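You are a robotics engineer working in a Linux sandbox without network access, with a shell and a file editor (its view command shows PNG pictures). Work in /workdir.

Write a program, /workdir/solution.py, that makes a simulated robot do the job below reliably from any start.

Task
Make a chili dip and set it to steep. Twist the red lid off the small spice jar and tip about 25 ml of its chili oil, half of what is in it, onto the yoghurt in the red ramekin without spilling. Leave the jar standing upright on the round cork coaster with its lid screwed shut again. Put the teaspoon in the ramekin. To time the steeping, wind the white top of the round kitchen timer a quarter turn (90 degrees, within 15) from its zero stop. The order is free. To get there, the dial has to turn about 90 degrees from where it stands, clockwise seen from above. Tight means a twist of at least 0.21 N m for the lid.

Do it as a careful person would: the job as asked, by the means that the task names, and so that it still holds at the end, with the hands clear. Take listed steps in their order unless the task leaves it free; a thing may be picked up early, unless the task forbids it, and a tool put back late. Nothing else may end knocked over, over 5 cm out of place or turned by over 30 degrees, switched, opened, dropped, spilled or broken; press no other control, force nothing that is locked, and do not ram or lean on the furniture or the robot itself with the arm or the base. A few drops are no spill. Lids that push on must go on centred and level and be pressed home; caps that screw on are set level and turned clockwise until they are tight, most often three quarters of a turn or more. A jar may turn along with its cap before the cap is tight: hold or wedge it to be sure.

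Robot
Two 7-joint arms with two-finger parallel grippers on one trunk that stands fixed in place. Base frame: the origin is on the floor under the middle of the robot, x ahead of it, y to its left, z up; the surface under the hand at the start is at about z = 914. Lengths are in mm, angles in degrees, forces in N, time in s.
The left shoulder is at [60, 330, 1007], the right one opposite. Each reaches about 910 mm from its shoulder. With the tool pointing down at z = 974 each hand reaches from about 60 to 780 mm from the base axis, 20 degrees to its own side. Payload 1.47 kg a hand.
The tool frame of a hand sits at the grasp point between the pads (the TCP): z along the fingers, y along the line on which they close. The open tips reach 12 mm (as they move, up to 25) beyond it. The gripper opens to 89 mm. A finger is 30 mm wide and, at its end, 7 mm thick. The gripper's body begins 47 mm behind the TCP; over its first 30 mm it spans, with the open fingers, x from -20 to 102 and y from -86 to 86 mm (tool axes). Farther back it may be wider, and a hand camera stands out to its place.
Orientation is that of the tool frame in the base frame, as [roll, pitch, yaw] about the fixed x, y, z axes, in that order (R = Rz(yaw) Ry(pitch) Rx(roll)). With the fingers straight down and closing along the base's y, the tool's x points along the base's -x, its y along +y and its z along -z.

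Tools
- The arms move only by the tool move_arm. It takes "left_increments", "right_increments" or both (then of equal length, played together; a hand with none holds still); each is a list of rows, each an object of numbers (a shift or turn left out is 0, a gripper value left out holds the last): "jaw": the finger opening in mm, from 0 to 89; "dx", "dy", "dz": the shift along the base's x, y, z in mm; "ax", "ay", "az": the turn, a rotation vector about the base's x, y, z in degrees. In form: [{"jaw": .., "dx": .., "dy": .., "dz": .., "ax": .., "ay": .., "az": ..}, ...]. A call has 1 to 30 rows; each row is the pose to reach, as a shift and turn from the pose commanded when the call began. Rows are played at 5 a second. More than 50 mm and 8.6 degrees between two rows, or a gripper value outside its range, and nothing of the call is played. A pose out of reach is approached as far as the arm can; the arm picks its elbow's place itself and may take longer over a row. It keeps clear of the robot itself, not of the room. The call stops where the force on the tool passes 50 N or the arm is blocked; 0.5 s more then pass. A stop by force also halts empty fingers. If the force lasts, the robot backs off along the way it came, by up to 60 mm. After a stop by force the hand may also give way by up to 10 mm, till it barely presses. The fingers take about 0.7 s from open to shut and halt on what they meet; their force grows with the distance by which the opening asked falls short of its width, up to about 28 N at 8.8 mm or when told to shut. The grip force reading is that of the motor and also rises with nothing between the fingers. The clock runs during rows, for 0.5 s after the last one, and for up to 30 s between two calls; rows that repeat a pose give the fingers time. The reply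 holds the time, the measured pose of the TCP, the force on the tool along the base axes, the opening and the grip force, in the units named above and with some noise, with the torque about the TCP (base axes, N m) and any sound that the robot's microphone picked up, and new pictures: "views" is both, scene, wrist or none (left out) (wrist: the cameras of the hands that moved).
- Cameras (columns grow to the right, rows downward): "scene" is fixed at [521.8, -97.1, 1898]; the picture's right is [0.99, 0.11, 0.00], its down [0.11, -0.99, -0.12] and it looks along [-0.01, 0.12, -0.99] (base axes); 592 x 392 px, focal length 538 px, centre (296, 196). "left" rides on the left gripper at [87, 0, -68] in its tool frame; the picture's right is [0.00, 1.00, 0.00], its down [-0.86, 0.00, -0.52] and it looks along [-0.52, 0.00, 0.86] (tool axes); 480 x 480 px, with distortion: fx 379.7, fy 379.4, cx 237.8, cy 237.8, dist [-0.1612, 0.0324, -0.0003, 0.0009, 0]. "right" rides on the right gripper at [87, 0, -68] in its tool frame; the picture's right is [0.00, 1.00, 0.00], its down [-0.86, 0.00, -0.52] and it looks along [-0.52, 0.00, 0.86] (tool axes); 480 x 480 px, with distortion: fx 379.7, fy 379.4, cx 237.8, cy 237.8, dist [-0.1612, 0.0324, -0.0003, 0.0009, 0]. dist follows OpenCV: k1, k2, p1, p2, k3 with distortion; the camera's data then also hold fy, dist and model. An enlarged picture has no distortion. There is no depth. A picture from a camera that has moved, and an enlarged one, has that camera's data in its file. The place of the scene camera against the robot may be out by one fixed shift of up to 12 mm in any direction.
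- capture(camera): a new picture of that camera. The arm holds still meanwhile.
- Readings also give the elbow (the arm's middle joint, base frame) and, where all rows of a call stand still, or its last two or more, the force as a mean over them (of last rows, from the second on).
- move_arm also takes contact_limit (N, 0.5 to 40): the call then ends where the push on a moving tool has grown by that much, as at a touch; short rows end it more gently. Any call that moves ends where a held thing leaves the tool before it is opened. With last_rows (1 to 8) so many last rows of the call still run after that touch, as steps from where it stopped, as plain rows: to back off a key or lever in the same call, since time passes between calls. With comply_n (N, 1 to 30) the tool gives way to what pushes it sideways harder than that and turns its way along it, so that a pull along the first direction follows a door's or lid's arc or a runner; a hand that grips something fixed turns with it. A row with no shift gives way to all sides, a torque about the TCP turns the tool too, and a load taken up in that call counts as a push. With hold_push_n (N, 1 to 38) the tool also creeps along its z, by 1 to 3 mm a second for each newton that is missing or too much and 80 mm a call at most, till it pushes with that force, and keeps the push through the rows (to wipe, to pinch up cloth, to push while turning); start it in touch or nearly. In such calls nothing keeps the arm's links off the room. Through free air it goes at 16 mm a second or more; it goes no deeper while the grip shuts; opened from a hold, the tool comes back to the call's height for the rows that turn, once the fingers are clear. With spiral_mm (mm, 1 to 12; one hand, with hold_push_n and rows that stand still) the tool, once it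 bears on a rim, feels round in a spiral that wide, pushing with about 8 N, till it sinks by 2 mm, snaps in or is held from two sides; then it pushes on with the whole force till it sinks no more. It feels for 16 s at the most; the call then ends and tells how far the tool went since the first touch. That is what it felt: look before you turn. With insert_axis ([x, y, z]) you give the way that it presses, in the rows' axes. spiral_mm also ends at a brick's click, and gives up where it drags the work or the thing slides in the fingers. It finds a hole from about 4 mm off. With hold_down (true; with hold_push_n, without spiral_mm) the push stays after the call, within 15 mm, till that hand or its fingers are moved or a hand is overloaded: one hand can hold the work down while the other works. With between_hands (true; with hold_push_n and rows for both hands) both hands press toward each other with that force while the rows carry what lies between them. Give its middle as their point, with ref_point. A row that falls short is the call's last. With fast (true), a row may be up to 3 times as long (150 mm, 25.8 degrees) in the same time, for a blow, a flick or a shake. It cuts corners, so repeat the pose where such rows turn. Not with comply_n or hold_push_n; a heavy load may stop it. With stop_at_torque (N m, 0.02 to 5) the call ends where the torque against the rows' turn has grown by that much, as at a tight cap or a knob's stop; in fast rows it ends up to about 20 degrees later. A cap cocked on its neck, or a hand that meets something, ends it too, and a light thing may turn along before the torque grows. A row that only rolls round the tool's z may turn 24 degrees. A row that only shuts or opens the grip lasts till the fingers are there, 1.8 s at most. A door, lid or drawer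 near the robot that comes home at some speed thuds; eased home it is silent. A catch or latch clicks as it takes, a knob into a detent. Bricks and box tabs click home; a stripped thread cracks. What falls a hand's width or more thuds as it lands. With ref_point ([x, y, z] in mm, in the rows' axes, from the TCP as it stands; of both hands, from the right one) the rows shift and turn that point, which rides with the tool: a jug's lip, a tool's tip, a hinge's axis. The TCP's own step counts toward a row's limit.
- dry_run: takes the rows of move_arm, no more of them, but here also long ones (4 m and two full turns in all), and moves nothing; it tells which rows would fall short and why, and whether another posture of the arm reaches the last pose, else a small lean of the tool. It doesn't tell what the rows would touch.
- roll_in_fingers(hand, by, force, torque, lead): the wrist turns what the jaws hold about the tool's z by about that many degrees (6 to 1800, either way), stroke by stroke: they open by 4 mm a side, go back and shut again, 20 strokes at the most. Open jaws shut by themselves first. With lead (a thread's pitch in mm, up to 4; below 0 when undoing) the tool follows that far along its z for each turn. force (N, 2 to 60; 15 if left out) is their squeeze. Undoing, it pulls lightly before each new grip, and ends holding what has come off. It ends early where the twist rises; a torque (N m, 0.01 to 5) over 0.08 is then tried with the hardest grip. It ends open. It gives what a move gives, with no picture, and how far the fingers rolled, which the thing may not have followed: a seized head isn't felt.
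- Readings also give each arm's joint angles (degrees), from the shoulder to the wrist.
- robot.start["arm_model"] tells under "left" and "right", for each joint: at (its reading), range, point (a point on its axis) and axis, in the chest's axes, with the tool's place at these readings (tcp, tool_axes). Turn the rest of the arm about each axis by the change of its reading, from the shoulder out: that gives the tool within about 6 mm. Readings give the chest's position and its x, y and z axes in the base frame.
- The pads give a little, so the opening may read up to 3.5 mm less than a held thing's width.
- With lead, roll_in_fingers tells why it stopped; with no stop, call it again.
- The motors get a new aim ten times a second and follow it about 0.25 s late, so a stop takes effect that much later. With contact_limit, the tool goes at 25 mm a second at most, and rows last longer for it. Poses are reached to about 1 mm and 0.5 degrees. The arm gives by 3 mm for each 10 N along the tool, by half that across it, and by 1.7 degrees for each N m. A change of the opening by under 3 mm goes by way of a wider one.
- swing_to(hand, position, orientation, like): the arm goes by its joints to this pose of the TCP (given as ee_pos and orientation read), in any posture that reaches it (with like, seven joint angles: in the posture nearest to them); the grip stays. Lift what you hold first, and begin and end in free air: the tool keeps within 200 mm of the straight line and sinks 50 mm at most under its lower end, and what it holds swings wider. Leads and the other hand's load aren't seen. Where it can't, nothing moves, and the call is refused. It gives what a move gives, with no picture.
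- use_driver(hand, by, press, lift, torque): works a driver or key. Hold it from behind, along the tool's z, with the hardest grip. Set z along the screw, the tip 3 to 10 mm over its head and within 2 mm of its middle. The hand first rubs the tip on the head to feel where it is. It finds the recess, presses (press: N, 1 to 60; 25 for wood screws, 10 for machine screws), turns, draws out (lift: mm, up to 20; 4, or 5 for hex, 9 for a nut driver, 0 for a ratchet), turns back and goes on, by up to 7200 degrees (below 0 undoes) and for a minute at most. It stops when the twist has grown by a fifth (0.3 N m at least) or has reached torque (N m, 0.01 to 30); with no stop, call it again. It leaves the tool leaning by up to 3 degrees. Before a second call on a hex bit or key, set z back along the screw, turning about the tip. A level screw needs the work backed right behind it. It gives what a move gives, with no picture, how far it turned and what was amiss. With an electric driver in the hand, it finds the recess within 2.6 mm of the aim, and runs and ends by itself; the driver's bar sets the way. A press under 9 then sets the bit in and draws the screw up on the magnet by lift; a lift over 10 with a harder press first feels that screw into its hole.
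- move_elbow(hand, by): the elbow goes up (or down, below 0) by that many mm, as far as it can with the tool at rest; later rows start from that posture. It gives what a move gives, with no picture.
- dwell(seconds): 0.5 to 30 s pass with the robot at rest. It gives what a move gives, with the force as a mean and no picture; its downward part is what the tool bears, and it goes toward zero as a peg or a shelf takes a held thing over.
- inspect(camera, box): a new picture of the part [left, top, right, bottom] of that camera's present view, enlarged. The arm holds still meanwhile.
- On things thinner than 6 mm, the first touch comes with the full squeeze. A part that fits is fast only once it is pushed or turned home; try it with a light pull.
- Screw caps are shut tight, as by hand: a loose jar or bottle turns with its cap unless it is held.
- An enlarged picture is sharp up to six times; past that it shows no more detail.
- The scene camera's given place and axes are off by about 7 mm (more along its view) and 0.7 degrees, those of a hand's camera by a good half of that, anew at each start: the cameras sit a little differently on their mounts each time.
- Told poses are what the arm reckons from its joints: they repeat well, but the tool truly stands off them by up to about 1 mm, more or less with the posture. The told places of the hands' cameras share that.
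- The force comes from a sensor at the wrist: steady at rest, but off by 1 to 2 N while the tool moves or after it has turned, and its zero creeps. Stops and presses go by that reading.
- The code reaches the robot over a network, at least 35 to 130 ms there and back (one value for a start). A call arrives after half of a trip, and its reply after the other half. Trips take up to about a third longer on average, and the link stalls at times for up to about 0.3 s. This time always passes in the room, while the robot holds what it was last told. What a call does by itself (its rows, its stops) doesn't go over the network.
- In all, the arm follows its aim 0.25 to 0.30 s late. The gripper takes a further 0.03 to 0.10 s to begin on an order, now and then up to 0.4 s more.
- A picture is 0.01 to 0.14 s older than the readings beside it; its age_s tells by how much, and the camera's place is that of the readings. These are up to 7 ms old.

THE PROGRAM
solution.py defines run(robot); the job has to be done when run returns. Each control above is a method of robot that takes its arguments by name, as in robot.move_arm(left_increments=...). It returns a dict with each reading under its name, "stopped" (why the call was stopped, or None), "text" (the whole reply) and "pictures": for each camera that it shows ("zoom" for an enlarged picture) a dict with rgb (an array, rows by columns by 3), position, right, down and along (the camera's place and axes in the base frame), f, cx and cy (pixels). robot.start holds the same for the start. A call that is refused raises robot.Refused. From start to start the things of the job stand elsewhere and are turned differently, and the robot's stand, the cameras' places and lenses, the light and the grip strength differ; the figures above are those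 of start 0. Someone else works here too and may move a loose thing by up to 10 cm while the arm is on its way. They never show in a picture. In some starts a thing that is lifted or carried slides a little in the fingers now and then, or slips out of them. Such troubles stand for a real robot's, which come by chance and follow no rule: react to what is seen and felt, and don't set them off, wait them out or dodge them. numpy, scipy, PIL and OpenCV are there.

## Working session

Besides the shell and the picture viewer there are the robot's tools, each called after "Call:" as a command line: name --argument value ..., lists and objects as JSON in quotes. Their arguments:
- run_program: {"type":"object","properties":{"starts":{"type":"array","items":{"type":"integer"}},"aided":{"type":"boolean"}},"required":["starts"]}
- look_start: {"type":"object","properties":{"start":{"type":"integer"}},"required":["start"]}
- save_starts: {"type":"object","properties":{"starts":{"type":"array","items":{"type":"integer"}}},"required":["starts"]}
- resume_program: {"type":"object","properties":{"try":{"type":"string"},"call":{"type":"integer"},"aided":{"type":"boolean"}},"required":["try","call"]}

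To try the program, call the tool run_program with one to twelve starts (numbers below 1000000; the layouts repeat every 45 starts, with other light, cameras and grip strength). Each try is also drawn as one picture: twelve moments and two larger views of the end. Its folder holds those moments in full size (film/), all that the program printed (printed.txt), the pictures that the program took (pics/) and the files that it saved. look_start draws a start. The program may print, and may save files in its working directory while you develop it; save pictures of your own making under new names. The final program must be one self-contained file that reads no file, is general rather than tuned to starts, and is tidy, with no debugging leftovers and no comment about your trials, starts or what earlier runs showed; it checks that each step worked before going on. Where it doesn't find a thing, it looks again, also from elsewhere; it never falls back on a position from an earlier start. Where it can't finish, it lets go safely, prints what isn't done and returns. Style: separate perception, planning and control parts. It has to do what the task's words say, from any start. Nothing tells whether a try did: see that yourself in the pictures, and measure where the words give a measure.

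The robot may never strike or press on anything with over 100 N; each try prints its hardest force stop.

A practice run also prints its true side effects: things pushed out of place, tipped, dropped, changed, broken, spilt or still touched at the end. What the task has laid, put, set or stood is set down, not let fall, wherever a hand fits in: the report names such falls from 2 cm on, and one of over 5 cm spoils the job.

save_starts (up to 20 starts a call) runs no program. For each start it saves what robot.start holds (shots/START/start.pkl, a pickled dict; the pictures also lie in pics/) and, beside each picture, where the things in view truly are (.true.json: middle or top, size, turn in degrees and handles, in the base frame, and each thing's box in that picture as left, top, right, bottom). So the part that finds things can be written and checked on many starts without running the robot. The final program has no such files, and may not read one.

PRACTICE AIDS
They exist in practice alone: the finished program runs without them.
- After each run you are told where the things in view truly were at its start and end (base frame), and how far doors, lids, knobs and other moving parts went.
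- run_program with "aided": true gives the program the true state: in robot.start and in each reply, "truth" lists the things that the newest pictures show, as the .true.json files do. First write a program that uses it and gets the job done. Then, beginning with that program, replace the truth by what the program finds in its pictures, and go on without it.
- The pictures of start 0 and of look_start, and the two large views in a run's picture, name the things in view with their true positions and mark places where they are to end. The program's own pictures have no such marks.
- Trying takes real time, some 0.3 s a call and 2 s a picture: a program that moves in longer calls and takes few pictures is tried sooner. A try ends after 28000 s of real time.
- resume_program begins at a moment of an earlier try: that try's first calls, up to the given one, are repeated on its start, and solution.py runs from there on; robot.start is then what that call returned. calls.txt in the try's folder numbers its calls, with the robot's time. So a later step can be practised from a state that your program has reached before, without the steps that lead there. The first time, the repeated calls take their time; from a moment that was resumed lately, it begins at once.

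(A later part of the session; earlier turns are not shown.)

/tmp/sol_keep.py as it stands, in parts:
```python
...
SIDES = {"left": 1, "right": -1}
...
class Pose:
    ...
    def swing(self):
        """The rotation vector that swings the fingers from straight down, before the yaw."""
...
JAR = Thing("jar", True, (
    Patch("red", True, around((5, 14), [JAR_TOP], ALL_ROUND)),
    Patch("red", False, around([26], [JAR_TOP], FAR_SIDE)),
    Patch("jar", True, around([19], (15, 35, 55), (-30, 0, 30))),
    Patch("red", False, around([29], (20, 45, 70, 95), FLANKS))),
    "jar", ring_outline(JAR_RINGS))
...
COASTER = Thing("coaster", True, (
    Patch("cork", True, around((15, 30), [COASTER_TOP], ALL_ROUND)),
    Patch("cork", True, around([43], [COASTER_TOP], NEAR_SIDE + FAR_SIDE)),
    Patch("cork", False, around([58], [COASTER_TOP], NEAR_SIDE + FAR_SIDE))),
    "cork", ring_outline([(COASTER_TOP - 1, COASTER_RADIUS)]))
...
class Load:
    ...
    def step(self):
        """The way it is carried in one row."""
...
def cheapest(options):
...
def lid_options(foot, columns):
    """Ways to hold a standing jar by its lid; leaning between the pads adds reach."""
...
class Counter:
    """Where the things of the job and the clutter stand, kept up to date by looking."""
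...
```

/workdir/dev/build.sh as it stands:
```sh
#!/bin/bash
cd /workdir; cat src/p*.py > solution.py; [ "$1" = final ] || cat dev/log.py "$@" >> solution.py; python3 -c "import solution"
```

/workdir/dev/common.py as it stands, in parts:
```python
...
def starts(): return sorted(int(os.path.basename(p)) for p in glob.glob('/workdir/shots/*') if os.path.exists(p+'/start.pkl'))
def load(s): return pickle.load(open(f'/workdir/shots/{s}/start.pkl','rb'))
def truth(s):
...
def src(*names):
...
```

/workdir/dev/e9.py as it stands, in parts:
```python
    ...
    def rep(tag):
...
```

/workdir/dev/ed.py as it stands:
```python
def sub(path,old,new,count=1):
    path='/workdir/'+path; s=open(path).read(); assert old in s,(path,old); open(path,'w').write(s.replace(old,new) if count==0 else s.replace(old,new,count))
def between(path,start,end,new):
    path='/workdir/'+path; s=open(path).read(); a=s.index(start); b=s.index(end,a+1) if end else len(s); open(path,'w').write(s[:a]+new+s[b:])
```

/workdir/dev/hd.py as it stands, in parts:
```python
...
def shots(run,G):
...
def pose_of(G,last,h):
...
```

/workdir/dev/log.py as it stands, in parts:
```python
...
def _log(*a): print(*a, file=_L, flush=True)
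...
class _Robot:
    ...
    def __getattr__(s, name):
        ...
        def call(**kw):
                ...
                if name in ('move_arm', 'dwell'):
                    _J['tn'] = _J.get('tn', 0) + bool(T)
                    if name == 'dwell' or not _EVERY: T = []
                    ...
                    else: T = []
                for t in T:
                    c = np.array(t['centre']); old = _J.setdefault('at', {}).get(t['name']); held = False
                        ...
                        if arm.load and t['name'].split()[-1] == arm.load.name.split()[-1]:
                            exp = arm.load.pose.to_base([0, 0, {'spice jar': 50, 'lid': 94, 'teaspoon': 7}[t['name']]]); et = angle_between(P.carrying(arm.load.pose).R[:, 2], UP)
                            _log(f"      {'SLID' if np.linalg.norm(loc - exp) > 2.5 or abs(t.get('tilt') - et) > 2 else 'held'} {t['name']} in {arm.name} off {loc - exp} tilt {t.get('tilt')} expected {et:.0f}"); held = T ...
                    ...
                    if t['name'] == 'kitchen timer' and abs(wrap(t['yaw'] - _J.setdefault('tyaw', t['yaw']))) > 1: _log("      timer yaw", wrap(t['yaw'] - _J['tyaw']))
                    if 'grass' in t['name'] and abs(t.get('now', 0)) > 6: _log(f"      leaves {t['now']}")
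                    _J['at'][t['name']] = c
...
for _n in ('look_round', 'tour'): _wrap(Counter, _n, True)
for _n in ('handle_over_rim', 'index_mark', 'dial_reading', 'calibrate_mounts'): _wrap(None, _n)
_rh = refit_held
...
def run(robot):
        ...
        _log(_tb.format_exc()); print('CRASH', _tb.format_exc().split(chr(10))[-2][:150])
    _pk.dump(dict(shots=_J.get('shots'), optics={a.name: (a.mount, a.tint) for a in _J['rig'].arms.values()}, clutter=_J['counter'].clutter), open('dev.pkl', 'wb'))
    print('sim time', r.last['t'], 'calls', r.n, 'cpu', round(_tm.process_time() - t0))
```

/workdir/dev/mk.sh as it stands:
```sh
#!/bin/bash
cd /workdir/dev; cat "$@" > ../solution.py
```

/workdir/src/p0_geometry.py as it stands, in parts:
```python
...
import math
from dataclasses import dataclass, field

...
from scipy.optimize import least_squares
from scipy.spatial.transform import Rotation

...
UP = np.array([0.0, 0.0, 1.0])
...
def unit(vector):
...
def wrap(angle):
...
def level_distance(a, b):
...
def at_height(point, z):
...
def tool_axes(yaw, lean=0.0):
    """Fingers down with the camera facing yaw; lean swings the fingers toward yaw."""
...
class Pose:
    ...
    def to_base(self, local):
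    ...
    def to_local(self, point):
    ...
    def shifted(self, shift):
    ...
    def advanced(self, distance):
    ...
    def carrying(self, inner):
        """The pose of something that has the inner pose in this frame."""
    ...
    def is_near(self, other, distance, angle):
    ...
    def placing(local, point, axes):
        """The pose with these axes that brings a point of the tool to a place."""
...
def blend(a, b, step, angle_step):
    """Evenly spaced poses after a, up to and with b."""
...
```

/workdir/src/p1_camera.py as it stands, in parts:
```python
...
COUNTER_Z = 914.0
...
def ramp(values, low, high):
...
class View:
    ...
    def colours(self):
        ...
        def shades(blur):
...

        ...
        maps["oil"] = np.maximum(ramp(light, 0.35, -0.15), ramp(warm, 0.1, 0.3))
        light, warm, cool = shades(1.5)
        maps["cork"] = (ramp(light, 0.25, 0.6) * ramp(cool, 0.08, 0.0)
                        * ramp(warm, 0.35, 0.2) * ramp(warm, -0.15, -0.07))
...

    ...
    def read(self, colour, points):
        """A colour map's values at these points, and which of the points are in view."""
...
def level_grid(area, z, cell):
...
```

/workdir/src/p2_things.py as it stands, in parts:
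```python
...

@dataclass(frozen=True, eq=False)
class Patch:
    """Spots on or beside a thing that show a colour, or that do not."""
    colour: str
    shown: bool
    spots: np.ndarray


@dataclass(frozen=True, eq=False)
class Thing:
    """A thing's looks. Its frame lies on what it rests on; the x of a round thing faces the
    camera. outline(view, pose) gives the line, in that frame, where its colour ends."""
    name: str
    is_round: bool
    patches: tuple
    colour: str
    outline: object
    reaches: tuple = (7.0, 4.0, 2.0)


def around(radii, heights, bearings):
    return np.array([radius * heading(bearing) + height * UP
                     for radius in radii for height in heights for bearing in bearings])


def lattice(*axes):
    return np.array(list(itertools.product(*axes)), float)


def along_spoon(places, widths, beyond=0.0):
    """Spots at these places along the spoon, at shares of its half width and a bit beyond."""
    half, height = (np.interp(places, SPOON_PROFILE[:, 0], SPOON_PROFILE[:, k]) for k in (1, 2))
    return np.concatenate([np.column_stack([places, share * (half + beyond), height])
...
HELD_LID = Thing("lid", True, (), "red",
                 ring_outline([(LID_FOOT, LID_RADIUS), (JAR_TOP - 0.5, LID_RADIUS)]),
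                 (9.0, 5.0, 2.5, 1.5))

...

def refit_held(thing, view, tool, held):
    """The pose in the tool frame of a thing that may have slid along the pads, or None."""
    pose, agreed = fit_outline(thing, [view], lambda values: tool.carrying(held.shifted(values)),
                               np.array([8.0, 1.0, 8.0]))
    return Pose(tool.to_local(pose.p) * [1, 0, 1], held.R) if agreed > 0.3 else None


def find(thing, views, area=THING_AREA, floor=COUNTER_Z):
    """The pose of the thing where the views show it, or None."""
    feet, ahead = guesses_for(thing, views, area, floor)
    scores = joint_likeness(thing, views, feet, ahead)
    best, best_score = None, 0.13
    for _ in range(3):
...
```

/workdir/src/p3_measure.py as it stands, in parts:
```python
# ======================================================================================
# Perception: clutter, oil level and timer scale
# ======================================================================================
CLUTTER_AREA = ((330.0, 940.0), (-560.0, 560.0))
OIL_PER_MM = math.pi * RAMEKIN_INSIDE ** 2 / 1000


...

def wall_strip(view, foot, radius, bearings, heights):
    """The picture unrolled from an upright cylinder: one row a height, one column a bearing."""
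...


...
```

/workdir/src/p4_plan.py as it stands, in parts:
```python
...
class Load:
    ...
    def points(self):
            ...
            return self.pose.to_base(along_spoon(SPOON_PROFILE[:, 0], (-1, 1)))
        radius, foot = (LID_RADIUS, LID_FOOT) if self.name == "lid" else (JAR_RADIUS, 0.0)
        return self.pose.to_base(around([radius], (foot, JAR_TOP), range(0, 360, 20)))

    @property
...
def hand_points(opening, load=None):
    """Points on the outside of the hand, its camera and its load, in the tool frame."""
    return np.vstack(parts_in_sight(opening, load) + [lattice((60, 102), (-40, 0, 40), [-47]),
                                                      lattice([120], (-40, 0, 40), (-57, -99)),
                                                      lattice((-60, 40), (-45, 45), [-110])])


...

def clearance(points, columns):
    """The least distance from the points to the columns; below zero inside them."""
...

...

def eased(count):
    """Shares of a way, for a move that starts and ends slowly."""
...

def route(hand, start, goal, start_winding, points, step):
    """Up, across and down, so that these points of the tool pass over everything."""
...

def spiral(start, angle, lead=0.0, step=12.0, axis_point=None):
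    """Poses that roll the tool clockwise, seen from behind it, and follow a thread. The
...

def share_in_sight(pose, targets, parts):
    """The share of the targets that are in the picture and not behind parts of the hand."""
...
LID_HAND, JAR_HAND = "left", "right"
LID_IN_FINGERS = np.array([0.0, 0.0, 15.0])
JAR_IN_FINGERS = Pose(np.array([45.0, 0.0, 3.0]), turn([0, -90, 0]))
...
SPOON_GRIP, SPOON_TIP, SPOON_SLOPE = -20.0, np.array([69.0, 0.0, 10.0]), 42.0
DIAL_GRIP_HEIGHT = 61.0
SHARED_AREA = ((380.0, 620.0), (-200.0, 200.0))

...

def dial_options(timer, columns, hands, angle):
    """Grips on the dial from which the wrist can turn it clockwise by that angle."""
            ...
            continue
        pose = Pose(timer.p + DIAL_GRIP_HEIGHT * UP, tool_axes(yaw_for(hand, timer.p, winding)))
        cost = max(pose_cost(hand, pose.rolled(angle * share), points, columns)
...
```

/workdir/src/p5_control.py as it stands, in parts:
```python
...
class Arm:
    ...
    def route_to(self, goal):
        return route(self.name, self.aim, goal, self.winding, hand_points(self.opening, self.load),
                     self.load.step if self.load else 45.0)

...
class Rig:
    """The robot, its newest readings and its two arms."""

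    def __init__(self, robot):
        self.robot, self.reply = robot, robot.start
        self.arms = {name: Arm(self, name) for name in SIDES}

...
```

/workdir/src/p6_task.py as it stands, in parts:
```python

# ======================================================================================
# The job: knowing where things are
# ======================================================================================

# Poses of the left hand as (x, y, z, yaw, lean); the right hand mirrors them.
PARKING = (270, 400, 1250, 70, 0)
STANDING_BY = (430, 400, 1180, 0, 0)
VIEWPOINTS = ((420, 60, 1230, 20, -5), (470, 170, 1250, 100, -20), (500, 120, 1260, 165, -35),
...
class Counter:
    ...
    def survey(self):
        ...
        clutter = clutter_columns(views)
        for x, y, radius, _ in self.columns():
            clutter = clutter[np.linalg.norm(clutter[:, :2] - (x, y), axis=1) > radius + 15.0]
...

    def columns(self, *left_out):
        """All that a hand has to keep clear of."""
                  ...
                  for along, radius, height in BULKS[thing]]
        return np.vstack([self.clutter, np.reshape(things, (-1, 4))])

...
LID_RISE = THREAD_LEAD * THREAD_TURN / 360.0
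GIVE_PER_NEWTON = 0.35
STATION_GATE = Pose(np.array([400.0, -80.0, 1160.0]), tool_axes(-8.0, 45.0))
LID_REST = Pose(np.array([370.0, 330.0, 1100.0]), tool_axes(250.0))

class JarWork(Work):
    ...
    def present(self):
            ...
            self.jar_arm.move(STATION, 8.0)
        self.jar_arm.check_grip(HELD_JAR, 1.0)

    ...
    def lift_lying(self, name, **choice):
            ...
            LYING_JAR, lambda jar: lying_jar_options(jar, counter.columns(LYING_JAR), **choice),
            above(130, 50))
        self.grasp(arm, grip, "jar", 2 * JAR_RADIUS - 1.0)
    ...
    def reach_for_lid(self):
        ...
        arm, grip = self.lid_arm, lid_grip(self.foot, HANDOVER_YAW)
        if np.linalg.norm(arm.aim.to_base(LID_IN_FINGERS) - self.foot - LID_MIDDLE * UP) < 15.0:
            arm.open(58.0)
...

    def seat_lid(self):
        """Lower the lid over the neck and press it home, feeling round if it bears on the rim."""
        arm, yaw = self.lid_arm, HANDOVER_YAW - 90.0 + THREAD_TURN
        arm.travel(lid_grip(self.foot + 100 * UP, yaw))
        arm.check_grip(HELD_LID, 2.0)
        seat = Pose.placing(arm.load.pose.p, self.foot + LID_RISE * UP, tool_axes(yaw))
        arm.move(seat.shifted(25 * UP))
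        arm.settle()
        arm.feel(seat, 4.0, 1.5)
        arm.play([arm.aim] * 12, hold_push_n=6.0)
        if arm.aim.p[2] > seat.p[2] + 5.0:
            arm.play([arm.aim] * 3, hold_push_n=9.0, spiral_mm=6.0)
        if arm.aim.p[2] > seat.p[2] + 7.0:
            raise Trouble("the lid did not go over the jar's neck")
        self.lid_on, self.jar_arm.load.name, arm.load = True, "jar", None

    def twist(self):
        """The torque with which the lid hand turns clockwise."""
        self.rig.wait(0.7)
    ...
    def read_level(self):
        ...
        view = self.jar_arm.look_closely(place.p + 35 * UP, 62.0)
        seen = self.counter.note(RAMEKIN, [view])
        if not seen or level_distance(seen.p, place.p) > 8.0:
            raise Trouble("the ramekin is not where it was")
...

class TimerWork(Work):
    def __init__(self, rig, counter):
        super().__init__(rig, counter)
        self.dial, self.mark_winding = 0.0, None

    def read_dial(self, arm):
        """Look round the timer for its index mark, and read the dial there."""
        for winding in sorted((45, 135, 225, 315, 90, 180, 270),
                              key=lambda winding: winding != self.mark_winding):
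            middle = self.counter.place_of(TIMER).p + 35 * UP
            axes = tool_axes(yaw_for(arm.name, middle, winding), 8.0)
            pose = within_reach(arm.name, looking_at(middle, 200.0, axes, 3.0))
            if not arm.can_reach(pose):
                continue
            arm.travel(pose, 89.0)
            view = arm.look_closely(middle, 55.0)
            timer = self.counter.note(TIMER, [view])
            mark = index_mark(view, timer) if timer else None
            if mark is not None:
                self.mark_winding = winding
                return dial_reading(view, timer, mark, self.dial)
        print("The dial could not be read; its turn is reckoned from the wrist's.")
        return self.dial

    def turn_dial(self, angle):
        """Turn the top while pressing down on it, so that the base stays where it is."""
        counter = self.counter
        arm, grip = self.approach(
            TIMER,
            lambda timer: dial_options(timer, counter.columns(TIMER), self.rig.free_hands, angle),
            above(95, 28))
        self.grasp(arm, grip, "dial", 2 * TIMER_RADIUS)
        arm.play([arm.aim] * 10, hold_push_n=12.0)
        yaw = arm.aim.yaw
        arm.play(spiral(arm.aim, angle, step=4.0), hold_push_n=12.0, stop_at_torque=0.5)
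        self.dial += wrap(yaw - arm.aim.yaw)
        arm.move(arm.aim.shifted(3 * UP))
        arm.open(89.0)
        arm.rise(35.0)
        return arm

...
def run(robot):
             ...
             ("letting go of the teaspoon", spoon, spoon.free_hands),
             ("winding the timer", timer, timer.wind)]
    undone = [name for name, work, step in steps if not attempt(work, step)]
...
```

```bash
cd /workdir && cp -r src src_old019 && cat > /tmp/ed1.py <<'E'
import sys,re; sys.path.insert(0,'/workdir/dev')
from ed import *
# ---- perception
sub('src/p0_geometry.py','from scipy.spatial.transform import Rotation','from scipy.spatial import ConvexHull\nfrom scipy.spatial.transform import Rotation')
sub('src/p0_geometry.py','from dataclasses import dataclass, field','from dataclasses import dataclass')
sub('src/p1_camera.py','''        light, warm, cool = shades(1.5)
''','''        maps["leaves"] = cv2.blur(ramp(warm, -0.08, -0.2) * ramp(cool, 0.12, 0.02), (25, 25))
        light, warm, cool = shades(1.5)
''')
sub('src/p2_things.py','''                 ring_outline([(LID_FOOT, LID_RADIUS), (JAR_TOP - 0.5, LID_RADIUS)]),
                 (9.0, 5.0, 2.5, 1.5))''','''                 ring_outline([(LID_FOOT, 18.85), (JAR_TOP - 0.5, 18.85)]), (9.0, 5.0, 2.5, 1.5))''')
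between('src/p2_things.py','def refit_held','def find(','''def refit_held(thing, view, tool, held):
    """The pose in the tool frame of a thing that may have slid along the pads, or None."""
    def fit_from(start):
        return fit_outline(thing, [view], lambda values: tool.carrying(start.shifted(values)),
                           np.array([8.0, 1.0, 8.0]))

    pose, agreed = max((fit_from(held.shifted([slide, 0.0, 0.0])) for slide in (0.0, -7.0, 7.0)),
                       key=lambda fit: fit[1])
    return Pose(tool.to_local(pose.p) * [1, 0, 1], held.R) if agreed > 0.3 else None


''')
sub('src/p3_measure.py','# Perception: clutter, oil level and timer scale','# Perception: clutter, leaves, oil level and timer scale')
sub('src/p3_measure.py','''OIL_PER_MM = math.pi * RAMEKIN_INSIDE ** 2 / 1000
''','''LEAF_LEVEL, LEAF_TIPS, CROWN_HEIGHT = COUNTER_Z + 130.0, 55.0, 160.0
OIL_PER_MM = math.pi * RAMEKIN_INSIDE ** 2 / 1000
''')
sub('src/p3_measure.py','def wall_strip(','''@dataclass
class Crown:
    """The space of a plant's green leaves, as planes (normal, offset) round a middle. Their
    pale tips reach beyond it."""
    planes: np.ndarray
    middle: np.ndarray

    def depth(self, points):
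        """How far the deepest of the points is in among the leaves."""
        outside = (points @ self.planes[:, :3].T + self.planes[:, 3]).max(-1)
        return np.maximum(LEAF_TIPS - outside.min(-1), 0.0)


NO_CROWN = Crown(np.array([[0.0, 0.0, 0.0, LEAF_TIPS]]), np.zeros(3))


def plant_crown(views):
    """The crown over the broadest patch, above the things of the job, that the views agree
    to be green."""
    grid = level_grid(CLUTTER_AREA, LEAF_LEVEL, 10.0)
    readings = [view.read("leaves", grid) for view in views]
    green = sum((values > 0.06) & seen for values, seen in readings)
    labels, count = ndimage.label((green >= 2) & (green >= 0.6 * sum(seen for _, seen in readings)))
    patch = max((grid[labels == label] for label in range(1, count + 1)), key=len, default=[])
    if len(patch) < 170:
        return NO_CROWN
    middle = patch.mean(0)
    top = middle + 0.6 * (patch - middle) + CROWN_HEIGHT * UP
    return Crown(ConvexHull(np.vstack([patch, top])).equations, middle)


def wall_strip(''')
# ---- planning
p='src/p4_plan.py'
s=open('/workdir/'+p).read().replace('columns','obstacles'); open('/workdir/'+p,'w').write(s)
sub(p,'''        radius, foot = (LID_RADIUS, LID_FOOT) if self.name == "lid" else (JAR_RADIUS, 0.0)
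        return self.pose.to_base(around([radius], (foot, JAR_TOP), range(0, 360, 20)))
''','''        shapes = {"lid": (LID_RADIUS, LID_FOOT, JAR_TOP), "timer": (TIMER_RADIUS, 0.0, TIMER_TOP)}
        radius, *heights = shapes.get(self.name, (JAR_RADIUS, 0.0, JAR_TOP))
        return self.pose.to_base(around([radius], heights, range(0, 360, 20)))
''')
sub(p,'''    return np.vstack(parts_in_sight(opening, load) + [lattice((60, 102), (-40, 0, 40), [-47]),
                                                      lattice([120], (-40, 0, 40), (-57, -99)),
                                                      lattice((-60, 40), (-45, 45), [-110])])
''','''    return np.vstack(parts_in_sight(opening, load) + [lattice((60, 102), (-40, 0, 40), [-47]),
                                                      lattice([120], (-40, 0, 40), (-57, -99)),
                                                      lattice((-60, 40), (-45, 45), (-110, -200))])
''')
between(p,'def clearance(','def eased(','''@dataclass
class Obstacles:
    """Columns (x, y, radius, top) that stand on the counter, and a plant's crown."""
    columns: np.ndarray
    crown: Crown

    def clearance(self, points):
        """The least distance from the points to the columns; below zero inside them."""
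        x, y, radius, top = self.columns.T
        beside = np.hypot(points[:, :1] - x, points[:, 1:2] - y) - radius
        above = points[:, 2:] - top
        outside = np.hypot(np.maximum(beside, 0), np.maximum(above, 0))
        return np.where(outside > 0, outside, np.maximum(beside, above)).min(initial=math.inf)


def pose_cost(hand, pose, points, obstacles, lift=0.0):
    """How awkward a pose is: near the wrist's stop, close to other things or among leaves
    with these points of the tool, or short of reach there or that much higher."""
    winding, placed = winding_of(hand, pose), pose.to_base(points)
    room = obstacles.clearance(placed)
    return (10.0 * max(0.0, 5.0 - reach_margin(hand, pose))
            + 5.0 * max(0.0, 10.0 - reach_margin(hand, pose.shifted(lift * UP)))
            + 5.0 * max(0.0, 28.0 - min(winding, 360.0 - winding))
            + 0.3 * max(0.0, 45.0 - room) + 3.0 * max(0.0, 12.0 - room)
            + obstacles.crown.depth(placed))


''')
between(p,'def route(','def spiral(','''def bowed(poses, points, crown):
    """The poses, bent away from a plant as far as it keeps these points out of its leaves."""
    if len(poses) < 3:
        return poses
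    placed = np.array([pose.to_base(points) for pose in poses])
    away = unit(at_height(placed.mean((0, 1)) - crown.middle, 0.0))
    bend = np.outer(np.sin(np.linspace(0.0, math.pi, len(poses) + 1)[1:]), away)
    size = min(range(0, 200, 20),
               key=lambda size: crown.depth(placed + size * bend[:, None]).mean() + 0.01 * size)
    return [pose.shifted(size * shift) for pose, shift in zip(poses, bend)]


def route(hand, start, goal, start_winding, points, step, crown):
    """Up, across and down, so that these points of the tool pass over everything."""
    if start.is_near(goal, 15.0, 8.0):
        return blend(start, goal, 8.0, 4.0)
    level = SAFE_LEVEL - min((points @ pose.R[2]).min() for pose in (start, goal))
    top = Pose(at_height(start.p, max(start.p[2], level)), start.R)
    over = Pose(at_height(goal.p, max(goal.p[2], level)), goal.R)
    across = bowed(sweep(hand, top, over, start_winding, step), points, crown)
    poses = [start]
    for corner in blend(start, top, step / 2, 6.0) + across + blend(over, goal, step / 2, 6.0):
        poses += blend(poses[-1], within_reach(hand, corner), min(48.0, 1.5 * step), 8.0)
    return poses[1:]


''')
sub(p,'def share_in_sight(','''def behind(*distances):
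    """Looks at a thing from these distances back along the fingers."""
    return [lambda place, pose, back=back: pose.advanced(-back) for back in distances]


def share_in_sight(''')
sub(p,'''

# ======================================================================================
# Planning: grips''','''

def dial_looks(hand, timer, crown):
    """Poses from which to see the timer's sides, all round as far as leaves allow."""
    middle = timer.p + DIAL_FOOT * UP
    poses = [within_reach(hand, looking_at(middle, 200.0, tool_axes(yaw, 8.0), 3.0))
             for yaw in yaw_for(hand, middle, np.array([45, 135, 225, 315, 90, 180, 270]))]
    return [pose for pose in poses if crown.depth(pose.to_base(hand_points(89.0))) < 10.0]


# ======================================================================================
# Planning: grips''')
sub(p,'''DIAL_GRIP_HEIGHT = 61.0
SHARED_AREA = ((380.0, 620.0), (-200.0, 200.0))''','''DIAL_MIDDLE, SLIDING_LIFT = 46.0, 6.0
SHARED_AREA = ((380.0, 620.0), (-200.0, 200.0))
SLIDING_AREA = ((360.0, 640.0), (-400.0, 400.0))''')
sub(p,'LID_IN_FINGERS = ','PAD_TIPS = ')
sub(p,'LID_IN_FINGERS','PAD_TIPS',0)
sub(p,'''key=lambda spot: clearance(spot[None], obstacles))''','''key=lambda spot: obstacles.clearance(spot[None]))''')
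sub(p,'def dial_options(','''def dial_grip(foot, yaw, lean=0.0):
    return Pose.placing(PAD_TIPS, foot + DIAL_MIDDLE * UP, tool_axes(yaw, lean))


def leaves_round(foot, radius, crown):
    """How deep a hand that swings round that place at that radius gets among the leaves."""
    return crown.depth(foot + around([radius], (110, 200), range(0, 360, 20)))


def open_spot(timer, obstacles):
    """A place away from the leaves to which the timer can be slid in a straight line."""
    def cost(spot):
        room = obstacles.clearance(np.linspace(timer.p, spot, 9)[2:])
        return (3.0 * max(0.0, 65.0 - room) + 0.3 * max(0.0, 120.0 - obstacles.clearance(spot[None]))
                + leaves_round(spot, 120.0, obstacles.crown)
                + 0.2 * leaves_round(spot, 170.0, obstacles.crown)
                + 0.05 * level_distance(spot, timer.p))

    return min(level_grid(SLIDING_AREA, COUNTER_Z, 20.0).reshape(-1, 3), key=cost)


def sliding_options(timer, spot, obstacles, hands):
    """Grips on the dial that can come, slide the timer to the spot and leave, all with the
    same tool axes."""
    options, points = [], hand_points(80.0)
    for hand, winding, lean in itertools.product(hands, WINDINGS, (0.0, 15.0, 30.0)):
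        way = [dial_grip(foot, yaw_for(hand, timer.p, winding), lean)
               for foot in np.linspace(timer.p, spot, 4)]
        cost = max(pose_cost(hand, pose, points, obstacles)
                   for pose in way + [way[0].advanced(-110.0), way[-1].advanced(-110.0)])
        options.append(Option(cost + 0.1 * lean, hand, way[0], 80.0))
    return options


def dial_options(''')
sub(p,'''Pose(timer.p + DIAL_GRIP_HEIGHT * UP, tool_axes(yaw_for(hand, timer.p, winding)))''','''dial_grip(timer.p, yaw_for(hand, timer.p, winding))''')
# ---- control
p='src/p5_control.py'
sub(p,'''                     self.load.step if self.load else 45.0)''','''                     self.load.step if self.load else 45.0, self.rig.crown)''')
sub(p,'''    """The robot, its newest readings and its two arms."""

    def __init__(self, robot):
        self.robot, self.reply = robot, robot.start
''','''    """The robot, its newest readings, its two arms, and the leaves that their routes avoid."""

    def __init__(self, robot):
        self.robot, self.reply, self.crown = robot, robot.start, NO_CROWN
''')
# ---- task
p='src/p6_task.py'
s=open('/workdir/'+p).read().replace('.columns(','.obstacles(').replace('LID_IN_FINGERS','PAD_TIPS'); open('/workdir/'+p,'w').write(s)
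sub(p,'STANDING_BY = (430, 400, 1180, 0, 0)','STANDING_BY = (340, 400, 1180, 0, 0)')
sub(p,'np.array([370.0, 330.0, 1100.0])','np.array([340.0, 330.0, 1100.0])')
sub(p,'''in self.obstacles():
            clutter = clutter[np.linalg.norm(clutter[:, :2] - (x, y), axis=1) > radius + 15.0]
        self.clutter = clutter
''','''in self.obstacles().columns:
            clutter = clutter[np.linalg.norm(clutter[:, :2] - (x, y), axis=1) > radius + 15.0]
        self.clutter, self.rig.crown = clutter, plant_crown(views)
''')
sub(p,'def columns(self','def obstacles(self')
sub(p,'return np.vstack([self.clutter, np.reshape(things, (-1, 4))])','return Obstacles(np.vstack([self.clutter, np.reshape(things, (-1, 4))]), self.rig.crown)')
sub(p,'''        columns = self.counter.obstacles()
        options = resting_options(arm.name, arm.load, free_spot(columns), columns)''','''        obstacles = self.counter.obstacles()
        options = resting_options(arm.name, arm.load, free_spot(obstacles), obstacles)''')
sub(p,'self.jar_arm.check_grip(HELD_JAR, 1.0)','self.jar_arm.check_grip(HELD_JAR, 3.0)')
sub(p,'above(130, 50))','above(130, 90))')
between(p,'    def seat_lid(','    def twist(','''    def seat_lid(self):
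        """Lower the lid over the neck and press it home, feeling round if it bears on the rim."""
        arm, yaw = self.lid_arm, HANDOVER_YAW - 90.0 + THREAD_TURN
        arm.travel(lid_grip(self.foot + 100 * UP, yaw))
        arm.check_grip(HELD_LID, 2.0)
        seat = Pose.placing(arm.load.pose.p, self.foot + LID_RISE * UP, tool_axes(yaw))
        arm.move(seat.shifted(25 * UP))
        arm.settle()
        arm.feel(seat, 4.0, 1.5)
        arm.play([arm.aim] * 12, hold_push_n=6.0)
        if ALWAYS or arm.aim.p[2] > seat.p[2] + 2.5:
            arm.play([arm.aim] * 3, hold_push_n=9.0, spiral_mm=6.0)
            if "it sank" not in self.rig.reply["text"] and arm.aim.p[2] > seat.p[2] + 5.0:
                raise Trouble("the lid did not go over the jar's neck")
        self.felt_offset += arm.aim.p - seat.p + SEATING_GIVE * UP
        self.lid_on, self.jar_arm.load.name, arm.load = True, "jar", None

''')
sub(p,'GIVE_PER_NEWTON = 0.35\n','GIVE_PER_NEWTON, SEATING_GIVE = 0.35, 1.5\nALWAYS = True\n')
sub(p,'''        seen = self.counter.note(RAMEKIN, [view])
        if not seen or''','''        seen = self.counter.note_near(RAMEKIN, view)
        if not seen or''')
between(p,'class TimerWork','# ======================================================================================\n# The job as a whole','''class TimerWork(Work):
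    """A timer under a plant's leaves is slid out to be wound, and slid back afterwards."""

    def __init__(self, rig, counter):
        super().__init__(rig, counter)
        self.dial, self.home = 0.0, None

    def slide_to(self, spot):
        """Carry the timer by its dial just clear of the counter, without turning it."""
        counter = self.counter
        arm, grip = self.approach(
            TIMER,
            lambda timer: sliding_options(timer, spot, counter.obstacles(TIMER),
                                          self.rig.free_hands),
            behind(110, 35))
        self.grasp(arm, grip, "dial", 2 * TIMER_RADIUS)
        arm.hold("timer", counter.places[TIMER])
        goal = grip.shifted(spot - counter.places[TIMER].p)
        try:
            arm.move(grip.shifted(SLIDING_LIFT * UP), 3.0)
            arm.feel(goal.shifted(SLIDING_LIFT * UP), 5.0, 10.0)
        finally:
            arm.feel(Pose(at_height(arm.aim.p, goal.p[2] - 5.0), goal.R), 3.0, 1.5)
            counter.places[TIMER] = counter.places[TIMER].shifted(at_height(arm.aim.p - grip.p, 0))
            arm.open(80.0)
            arm.move(within_reach(arm.name, arm.aim.advanced(-110.0)), 10.0)
        seen = counter.look_again(TIMER, arm)
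        park(arm)
        if not seen or level_distance(seen.p, spot) > 20.0:
            raise Trouble("the timer is not where it was to be slid")

    def read_dial(self, arm):
        """Look round the timer for its index mark, and read the dial there."""
        timer = self.counter.place_of(TIMER)
        for pose in dial_looks(arm.name, timer, self.rig.crown):
            if not arm.can_reach(pose):
                continue
            arm.travel(pose, 89.0)
            view = arm.look_closely(timer.p + DIAL_FOOT * UP, 55.0)
            seen = self.counter.note(TIMER, [view])
            mark = index_mark(view, seen) if seen else None
            if mark is not None:
                return dial_reading(view, seen, mark, self.dial)
        print("The dial could not be read; its turn is reckoned from the wrist's.")
        return self.dial

    def turn_dial(self, angle):
        """Turn the top while pressing down on it, so that the base stays where it is."""
        counter = self.counter
        arm, grip = self.approach(
            TIMER,
            lambda timer: dial_options(timer, counter.obstacles(TIMER), self.rig.free_hands, angle),
            above(95, 28))
        self.grasp(arm, grip, "dial", 2 * TIMER_RADIUS)
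        arm.play([arm.aim] * 10, hold_push_n=12.0)
        yaw = arm.aim.yaw
        arm.play(spiral(arm.aim, angle, step=4.0), hold_push_n=12.0, stop_at_torque=0.5)
        self.dial += wrap(yaw - arm.aim.yaw)
        arm.move(arm.aim.shifted(3 * UP))
        arm.open(89.0)
        arm.rise(35.0)
        return arm

    def wind(self):
        timer = self.counter.place_of(TIMER)
        if leaves_round(timer.p, 86.0, self.rig.crown) > 20.0:
            self.home = self.home or timer
            self.slide_to(open_spot(timer, self.counter.obstacles(TIMER)))
        if abs(DIAL_WANTED - self.dial) > DIAL_TOLERANCE:
            angle = DIAL_WANTED - self.dial
            arm = self.turn_dial(angle + math.copysign(DIAL_SLACK, angle))
        else:
            arm = self.rig.arms[LID_HAND if timer.p[1] > 0 else JAR_HAND]
        self.dial = self.read_dial(arm)
        park(arm)
        if abs(DIAL_WANTED - self.dial) > DIAL_TOLERANCE:
            raise Trouble(f"the dial stands at {self.dial:.0f} degrees")

    def put_back(self):
        if self.home:
            self.slide_to(self.home.p)


''')
sub(p,'''             ("winding the timer", timer, timer.wind)]''','''             ("winding the timer", timer, timer.wind),
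             ("putting the timer back", timer, timer.put_back)]''')
sub('dev/log.py',"clutter=_J['counter'].clutter)","clutter=_J['counter'].clutter, crown=(_J['rig'].crown.planes, _J['rig'].crown.middle))")
sub('dev/log.py',"'dial_reading', 'calibrate_mounts')","'dial_reading', 'calibrate_mounts', 'open_spot')")
E
python3 /tmp/ed1.py && dev/build.sh && grep -n "columns" src/*.py | cut -c1-140
```

```text
src/p3_measure.py:12:def clutter_columns(views, cell=10.0):
src/p3_measure.py:13:    """What stands on the counter, as columns (x, y, radius, top): all that is left when the
src/p4_plan.py:97:    columns: np.ndarray
src/p4_plan.py:101:        """The least distance from the points to the columns; below zero inside them."""
src/p4_plan.py:102:        x, y, radius, top = self.columns.T
src/p6_task.py:12:# The room that each thing takes, as columns: place along its x, radius and height.
src/p6_task.py:53:        clutter = clutter_columns(views)
src/p6_task.py:54:        for x, y, radius, _ in self.obstacles().columns:
```

```bash
cd /workdir/dev && cat > t18.py <<'E'
from hd import *
import sys,time
np.set_printoptions(precision=0,suppress=True,linewidth=200)
sys.path.insert(0,'/workdir'); os.chdir('/tmp')
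G=src('p'); globals().update({k:v for k,v in G.items() if not k.startswith('__')})
def vase(s):
    T=truth(s); A=[t for c in ['scene','left','right'] for t in json.load(open(f'/workdir/shots/{s}/pics/000_{c}.true.json'))['things']]
    ref=[t for t in A if 'grass' in t['name'] and 'axis' in t and abs(t['axis'][0]-0.31)<0.02 and abs(t['axis'][1]+0.95)<0.02]
    if 'succulent' in T: return np.array(T['succulent']['centre'][:2])+[118,728]
    if ref: return np.array(ref[0]['pivot'][:2])+[15,5]
def world(run):
    V=[]
    for n,v,T,last,s in shots('/workdir/runs/'+run,G)[:12]:
        P=pose_of(G,last,v.camera); v.blockers=[P.to_base(p) for p in parts_in_sight(89)]; V.append(v)
    return plant_crown(V), pickle.load(open('/workdir/runs/'+run+'/dev.pkl','rb'))['clutter']
W={(718,408):world('019_start13'),(768,408):world('019_start20'),(718,358):world('018_start14'),(718,458):world('019_start43'),(768,458):world('018_start7')}
def setup(s):
    v=vase(s)
    if v is None or tuple(v.astype(int)) not in W: return None
    T=truth(s); cr,cl=W[tuple(v.astype(int))]
    class R: crown=cr
    c=Counter(R); 
    for k,th in (('kitchen timer',TIMER),('spice jar',JAR),('coaster',COASTER),('ramekin',RAMEKIN)):
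        if k in T: c.places[th]=Pose(at_height(T[k]['centre'],914),np.eye(3))
    for x,y,r,_ in c.obstacles().columns: cl=cl[np.linalg.norm(cl[:,:2]-(x,y),axis=1)>r+15]
    c.clutter=cl; return c,cr,v
def desc(o,cr,pts): return f"c{o.cost:.0f} w{winding_of(o.hand,o.pose):.0f}{o.hand[0]} lean{-o.pose.swing[1]:.0f} d{cr.depth(o.pose.to_base(pts)):.0f}"
if __name__=='__main__':
  for s in range(45):
    if s not in starts() or not setup(s): continue
    c,cr,v=setup(s); out=[]
    if JAR in c.places and leaves_round(c.places[JAR].p,130,cr)>0:
        out.append('JAR '+desc(cheapest(lid_options(c.places[JAR].p,c.obstacles(JAR))),cr,hand_points(75)))
    c.places.pop(JAR,None)
    if COASTER in c.places:
      if leaves_round(c.places[COASTER].p,130,cr)>0:
        out.append('COA '+desc(cheapest(lid_options(c.places[COASTER].p+6*UP,c.obstacles(COASTER))),cr,hand_points(75)))
      c.places[JAR]=c.places[COASTER].shifted(6*UP)
    if TIMER in c.places and leaves_round(c.places[TIMER].p,130,cr)>0:
        t=c.places[TIMER]; lr=leaves_round(t.p,86,cr); out.append(f'TIM {t.p[:2]} lr{lr:.0f} inplace c{cheapest(dial_options(t,c.obstacles(TIMER),SIDES,96)).cost:.0f} looks{len(dial_looks("left",t,cr))}')
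        if lr>20:
            t0=time.time(); sp=open_spot(t,c.obstacles(TIMER)); o=cheapest(sliding_options(t,sp,c.obstacles(TIMER),SIDES)); t2=Pose(sp,np.eye(3))
            out.append(f'-> {sp[:2]} room{c.obstacles(TIMER).clearance(np.linspace(t.p,sp,9)[2:]):.0f} '+desc(o,cr,hand_points(80))+f' there c{cheapest(dial_options(t2,c.obstacles(TIMER),SIDES,96)).cost:.0f} looks{len(dial_looks("left",t2,cr))} {time.time()-t0:.1f}s')
    if out: print(s,*out)
E
python3 t18.py
```

```text
0 JAR c0 w110l lean-0 d0 TIM [486. 193.] lr20 inplace c30 looks5 -> [360. 200.] room114 c0 w35l lean-0 d0 there c9 looks7 1.1s
1 COA c0 w95l lean-0 d0
3 COA c5 w170l lean-8 d0 TIM [518. 309.] lr93 inplace c105 looks0 -> [520.  40.] room122 c35 w36l lean30 d32 there c11 looks7 1.7s
4 JAR c0 w95l lean-0 d0 TIM [385. 358.] lr22 inplace c30 looks4 -> [360. 140.] room238 c0 w35l lean-0 d0 there c7 looks7 2.1s
5 JAR c0 w95l lean-0 d0 COA c16 w110l lean-0 d16
6 JAR c13 w95l lean-0 d13 TIM [401. 255.] lr6 inplace c15 looks5
7 JAR c0 w95l lean-0 d0 COA c0 w95l lean-0 d0
8 COA c4 w125l lean-8 d0
10 COA c11 w50l lean-0 d10
11 TIM [504. 358.] lr57 inplace c75 looks0 -> [360. 220.] room181 c23 w36l lean30 d20 there c6 looks7 1.7s
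12 COA c9 w110l lean-0 d9
14 COA c0 w95l lean-0 d0 TIM [435. 168.] lr18 inplace c30 looks5
15 COA c0 w95l lean-0 d0
16 COA c40 w261l lean-40 d17
17 COA c4 w110l lean-8 d0
18 TIM [512. 376.] lr97 inplace c134 looks0 -> [360. 200.] room131 c35 w36l lean30 d32 there c7 looks7 2.7s
19 TIM [438. 238.] lr0 inplace c8 looks5
20 COA c17 w170l lean-32 d0 TIM [442. 297.] lr13 inplace c24 looks5
21 COA c0 w95l lean-0 d0 TIM [436. 115.] lr0 inplace c9 looks7
22 TIM [511. 245.] lr35 inplace c42 looks3 -> [400. 140.] room146 c2 w65l lean15 d0 there c8 looks7 2.3s
23 COA c0 w95l lean-0 d0
24 JAR c5 w125l lean-0 d4
26 COA c23 w95l lean-0 d22
27 JAR c0 w95l lean-0 d0 TIM [557. 200.] lr51 inplace c55 looks2 -> [560.  40.] room154 c3 w305r lean30 d0 there c12 looks7 2.1s
28 TIM [478. 208.] lr35 inplace c42 looks2 -> [400. 100.] room172 c0 w65l lean-0 d0 there c8 looks7 2.1s
29 JAR c0 w95l lean-0 d0
30 JAR c27 w95l lean-0 d27 TIM [459. 264.] lr46 inplace c53 looks1 -> [360. 100.] room129 c5 w35r lean30 d0 there c8 looks7 1.6s
31 COA c5 w110l lean-0 d5
32 JAR c0 w95l lean-0 d0 COA c18 w110l lean-0 d18 TIM [507. 286.] lr76 inplace c83 looks0 -> [360. 140.] room125 c17 w35r lean30 d14 there c7 looks7 2.9s
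33 COA c18 w95l lean-0 d18
34 COA c0 w95l lean-0 d0 TIM [421. 324.] lr31 inplace c40 looks3 -> [360. 180.] room169 c0 w35l lean-0 d0 there c7 looks7 2.8s
36 COA c16 w95l lean-0 d15
37 COA c0 w95l lean-0 d0 TIM [522. 302.] lr94 inplace c104 looks0 -> [360. 240.] room150 c35 w36l lean30 d32 there c6 looks7 2.0s
38 COA c35 w246l lean-32 d16
39 JAR c0 w95l lean-0 d0 TIM [692. 208.] lr60 inplace c70 looks1 -> [480.  60.] room69 c35 w35l lean30 d32 there c10 looks7 1.6s
42 TIM [432. 292.] lr30 inplace c39 looks3 -> [360. 200.] room122 c0 w35l lean-0 d0 there c7 looks7 2.4s
43 COA c6 w185l lean-8 d0 TIM [420. 318.] lr28 inplace c37 looks3 -> [360. 180.] room166 c0 w35l lean-0 d0 there c7 looks7 3.0s
```

```bash
cd /workdir && grep -H "leaves\|vase" runs/01[4-9]*/log.txt | cut -c1-120 | sort | uniq -c | head -30; for r in 018_start11 018_start43 017_start39 019_start43 018_start5 018_start7; do echo $r; tail -5 runs/$r/printed.txt | cut -c1-300; done
```

```text
      1 runs/017_start1/log.txt:    if 'grass' in t['name'] and abs(t['now']) > 6: _log(f"      leaves {t['now']}")
      1 runs/017_start25/log.txt:    if 'grass' in t['name'] and abs(t['now']) > 6: _log(f"      leaves {t['now']}")
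      1 runs/017_start39/log.txt:    if 'grass' in t['name'] and abs(t['now']) > 6: _log(f"      leaves {t['now']}")
      1 runs/017_start9/log.txt:    if 'grass' in t['name'] and abs(t['now']) > 6: _log(f"      leaves {t['now']}")
      1 runs/018_start1/log.txt:truth in moves 44 ['spice jar', 'ramekin', 'coaster', 'teaspoon', 'dial', 'lid', 'kitchen timer'
      1 runs/018_start11/log.txt:truth in moves 44 ['spice jar', 'ramekin', 'coaster', 'teaspoon', 'lid', 'top peninsula stack d
      1 runs/018_start12/log.txt:truth in moves 44 ['spice jar', 'ramekin', 'coaster', 'teaspoon', 'dial', 'lid', 'kitchen timer
      1 runs/018_start13/log.txt:truth in moves 44 ['spice jar', 'ramekin', 'coaster', 'dial', 'lid', 'kitchen timer', 'grass le
      1 runs/018_start20/log.txt:truth in moves 44 ['spice jar', 'ramekin', 'coaster', 'teaspoon', 'dial', 'lid', 'kitchen timer
      1 runs/018_start3/log.txt:truth in moves 44 ['spice jar', 'ramekin', 'coaster', 'teaspoon', 'dial', 'lid', 'kitchen timer'
      1 runs/018_start43/log.txt:truth in moves 44 ['spice jar', 'ramekin', 'coaster', 'teaspoon', 'dial', 'lid', 'mobile phone'
      1 runs/018_start5/log.txt:truth in moves 44 ['spice jar', 'ramekin', 'coaster', 'teaspoon', 'dial', 'lid', 'kitchen timer'
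      1 runs/018_start6/log.txt:truth in moves 44 ['spice jar', 'ramekin', 'coaster', 'teaspoon', 'dial', 'lid', 'kitchen timer'
      1 runs/018_start7/log.txt:truth in moves 44 ['spice jar', 'ramekin', 'coaster', 'teaspoon', 'dial', 'lid', 'kitchen timer'
     18 runs/019_start10/log.txt:      leaves 10.9
      1 runs/019_start10/log.txt:      leaves 7.1
      1 runs/019_start3/log.txt:      MOVED round vase [729. 415. 994.] -> [734. 411. 995.] tilt 12
      1 runs/019_start3/log.txt:      MOVED round vase [730. 410. 994.] -> [735. 419. 995.] tilt 14
      1 runs/019_start3/log.txt:      MOVED round vase [735. 419. 995.] -> [729. 415. 994.] tilt 10
      1 runs/019_start3/log.txt:      leaves 19.1
      1 runs/019_start3/log.txt:      leaves 21.1
      1 runs/019_start3/log.txt:      leaves 24.6
      1 runs/019_start3/log.txt:      leaves 25.1
      1 runs/019_start3/log.txt:      leaves 30.2
018_start11
<run_path>.Trouble: the teaspoon could not be approached
sim time 360.9 calls 200 cpu 11
018_start43
<run_path>.Trouble: the teaspoon could not be approached
sim time 764.2 calls 396 cpu 24
017_start39
KeyError: 'now'
sim time 11.9 calls 7 cpu 0
019_start43
Trouble: the left hand missed the lid
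Trouble: the left hand missed the lid
Trouble: the left hand missed the lid
Not done: screwing the lid on
sim time 616.1 calls 343 cpu 18
018_start5
sim time 406.9 calls 209 cpu 11
018_start7
sim time 454.4 calls 260 cpu 12
```

```bash
cd /workdir && cat > /tmp/ed2.py <<'E'
import sys,re; sys.path.insert(0,'/workdir/dev')
from ed import *
sub('src/p6_task.py','self.rig.crown) > 20.0:','self.rig.crown) > 30.0:')
between('dev/log.py',"                    _J['tn'] =","                for t in T:","""                    T = []
                    if name == 'move_arm' and rep.get('truth') is not None or name == 'move_arm' and 'truth' in s.start:
                        P = Pose(np.array(rep[h + '_ee_pos']), Rotation.from_euler('xyz', rep[h + '_orientation'], degrees=True).as_matrix())
                        d = j.crown.depth(P.to_base(hand_points(rep[h + '_gripper_width'])))
                        if d > 0:
                            _log(f"      in leaves {d:.0f}"); T = s.r.capture(camera='scene').get('truth') or []; s.n += 1; _J.setdefault('shots', {})[s.n] = None
""")
sub('dev/log.py',"if 'grass' in t['name'] and abs(t.get('now', 0)) > 6: _log(f\"      leaves {t['now']}\")","""if 'grass' in t['name'] and abs(t.get('now', 0) - _J.setdefault('lv', {}).get(str(t.get('axis')), 0)) > 4: _log(f"      leaves {t['now']}"); _J['lv'][str(t.get('axis'))] = t.get('now', 0)
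                    if 'vase' in t['name'] and t.get('tilt'): _log('      VASE tilt', t['tilt'])""")
sub('dev/log.py',"{'spice jar': 50, 'lid': 94, 'teaspoon': 7}","{'spice jar': 50, 'lid': 94, 'teaspoon': 7, 'kitchen timer': 17}")
E
python3 /tmp/ed2.py && cat > dev/sm.py <<'E'
import sys,glob,re
for d in sorted(glob.glob(f'/workdir/runs/{sys.argv[1]}*'),key=lambda d:int(d.split('start')[1])):
    L=open(d+'/log.txt').read().split('\n'); print('==',d.split('/')[-1]); last=None; lv=[]; step=''; tw=None
    for l in L:
        if l.startswith('> ') and not l.startswith(('> shut_on','> grasp','> grip_lid','> approach','> reach_for')): step=l[2:].split('(')[0]
        if 'read_level =' in l or l.startswith('> tip('): lv.append(l.split()[-1].rstrip(')'))
        if 'twist =' in l: tw=l.split()[-1]
        if l.startswith('< tighten_lid'): print('   levels',*lv,'twist',tw,'turned',l.split()[-1])
        if 'SLID' in l:
            v=[float(x) for x in re.findall(r'-?\d+\.?\d*',l)]; key=l.split('off')[0]
            if max(abs(a) for a in v[:3])<4 and abs(v[3]-v[4])<6: continue
            if last and last[0]==key and max(abs(a-b) for a,b in zip(v[:3],last[1][:3]))<2 and abs(v[3]-v[4]-last[1][3]+last[1][4])<3: continue
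            last=(key,v)
        elif 'MOVED' in l:
            if 'lid' in l.split('[')[0] or step in ('stand_on_coaster','set_down','is_in_ramekin') and re.search(r'(spice jar|teaspoon) \[.* (99\d|1\d\d\d)\.\] ->',l): continue
        elif l.startswith('!'):
            if last==l.split(' ',2)[2]: continue
            last=l.split(' ',2)[2]
        elif 'in leaves' in l: continue
        elif 'spiral_mm' in l: l=l[:12]+l[l.index('j7')+9:]
        elif ' dry ' in l or '  leaves' in l or 'VASE' in l or 'timer yaw' in l and abs(float(l.split()[-1]))>8: pass
        elif 'dial_reading' in l: l='dial read '+l.split()[-1]
        elif 'stopped in' in l and 'force on the tool changed' not in l and 'torque grew' not in l: l=l[:22]+l[l.index('stopped in'):]
        else: continue
        print('  ',step[:12],l.strip()[:150])
E
dev/build.sh
```

```text
(no output)
```

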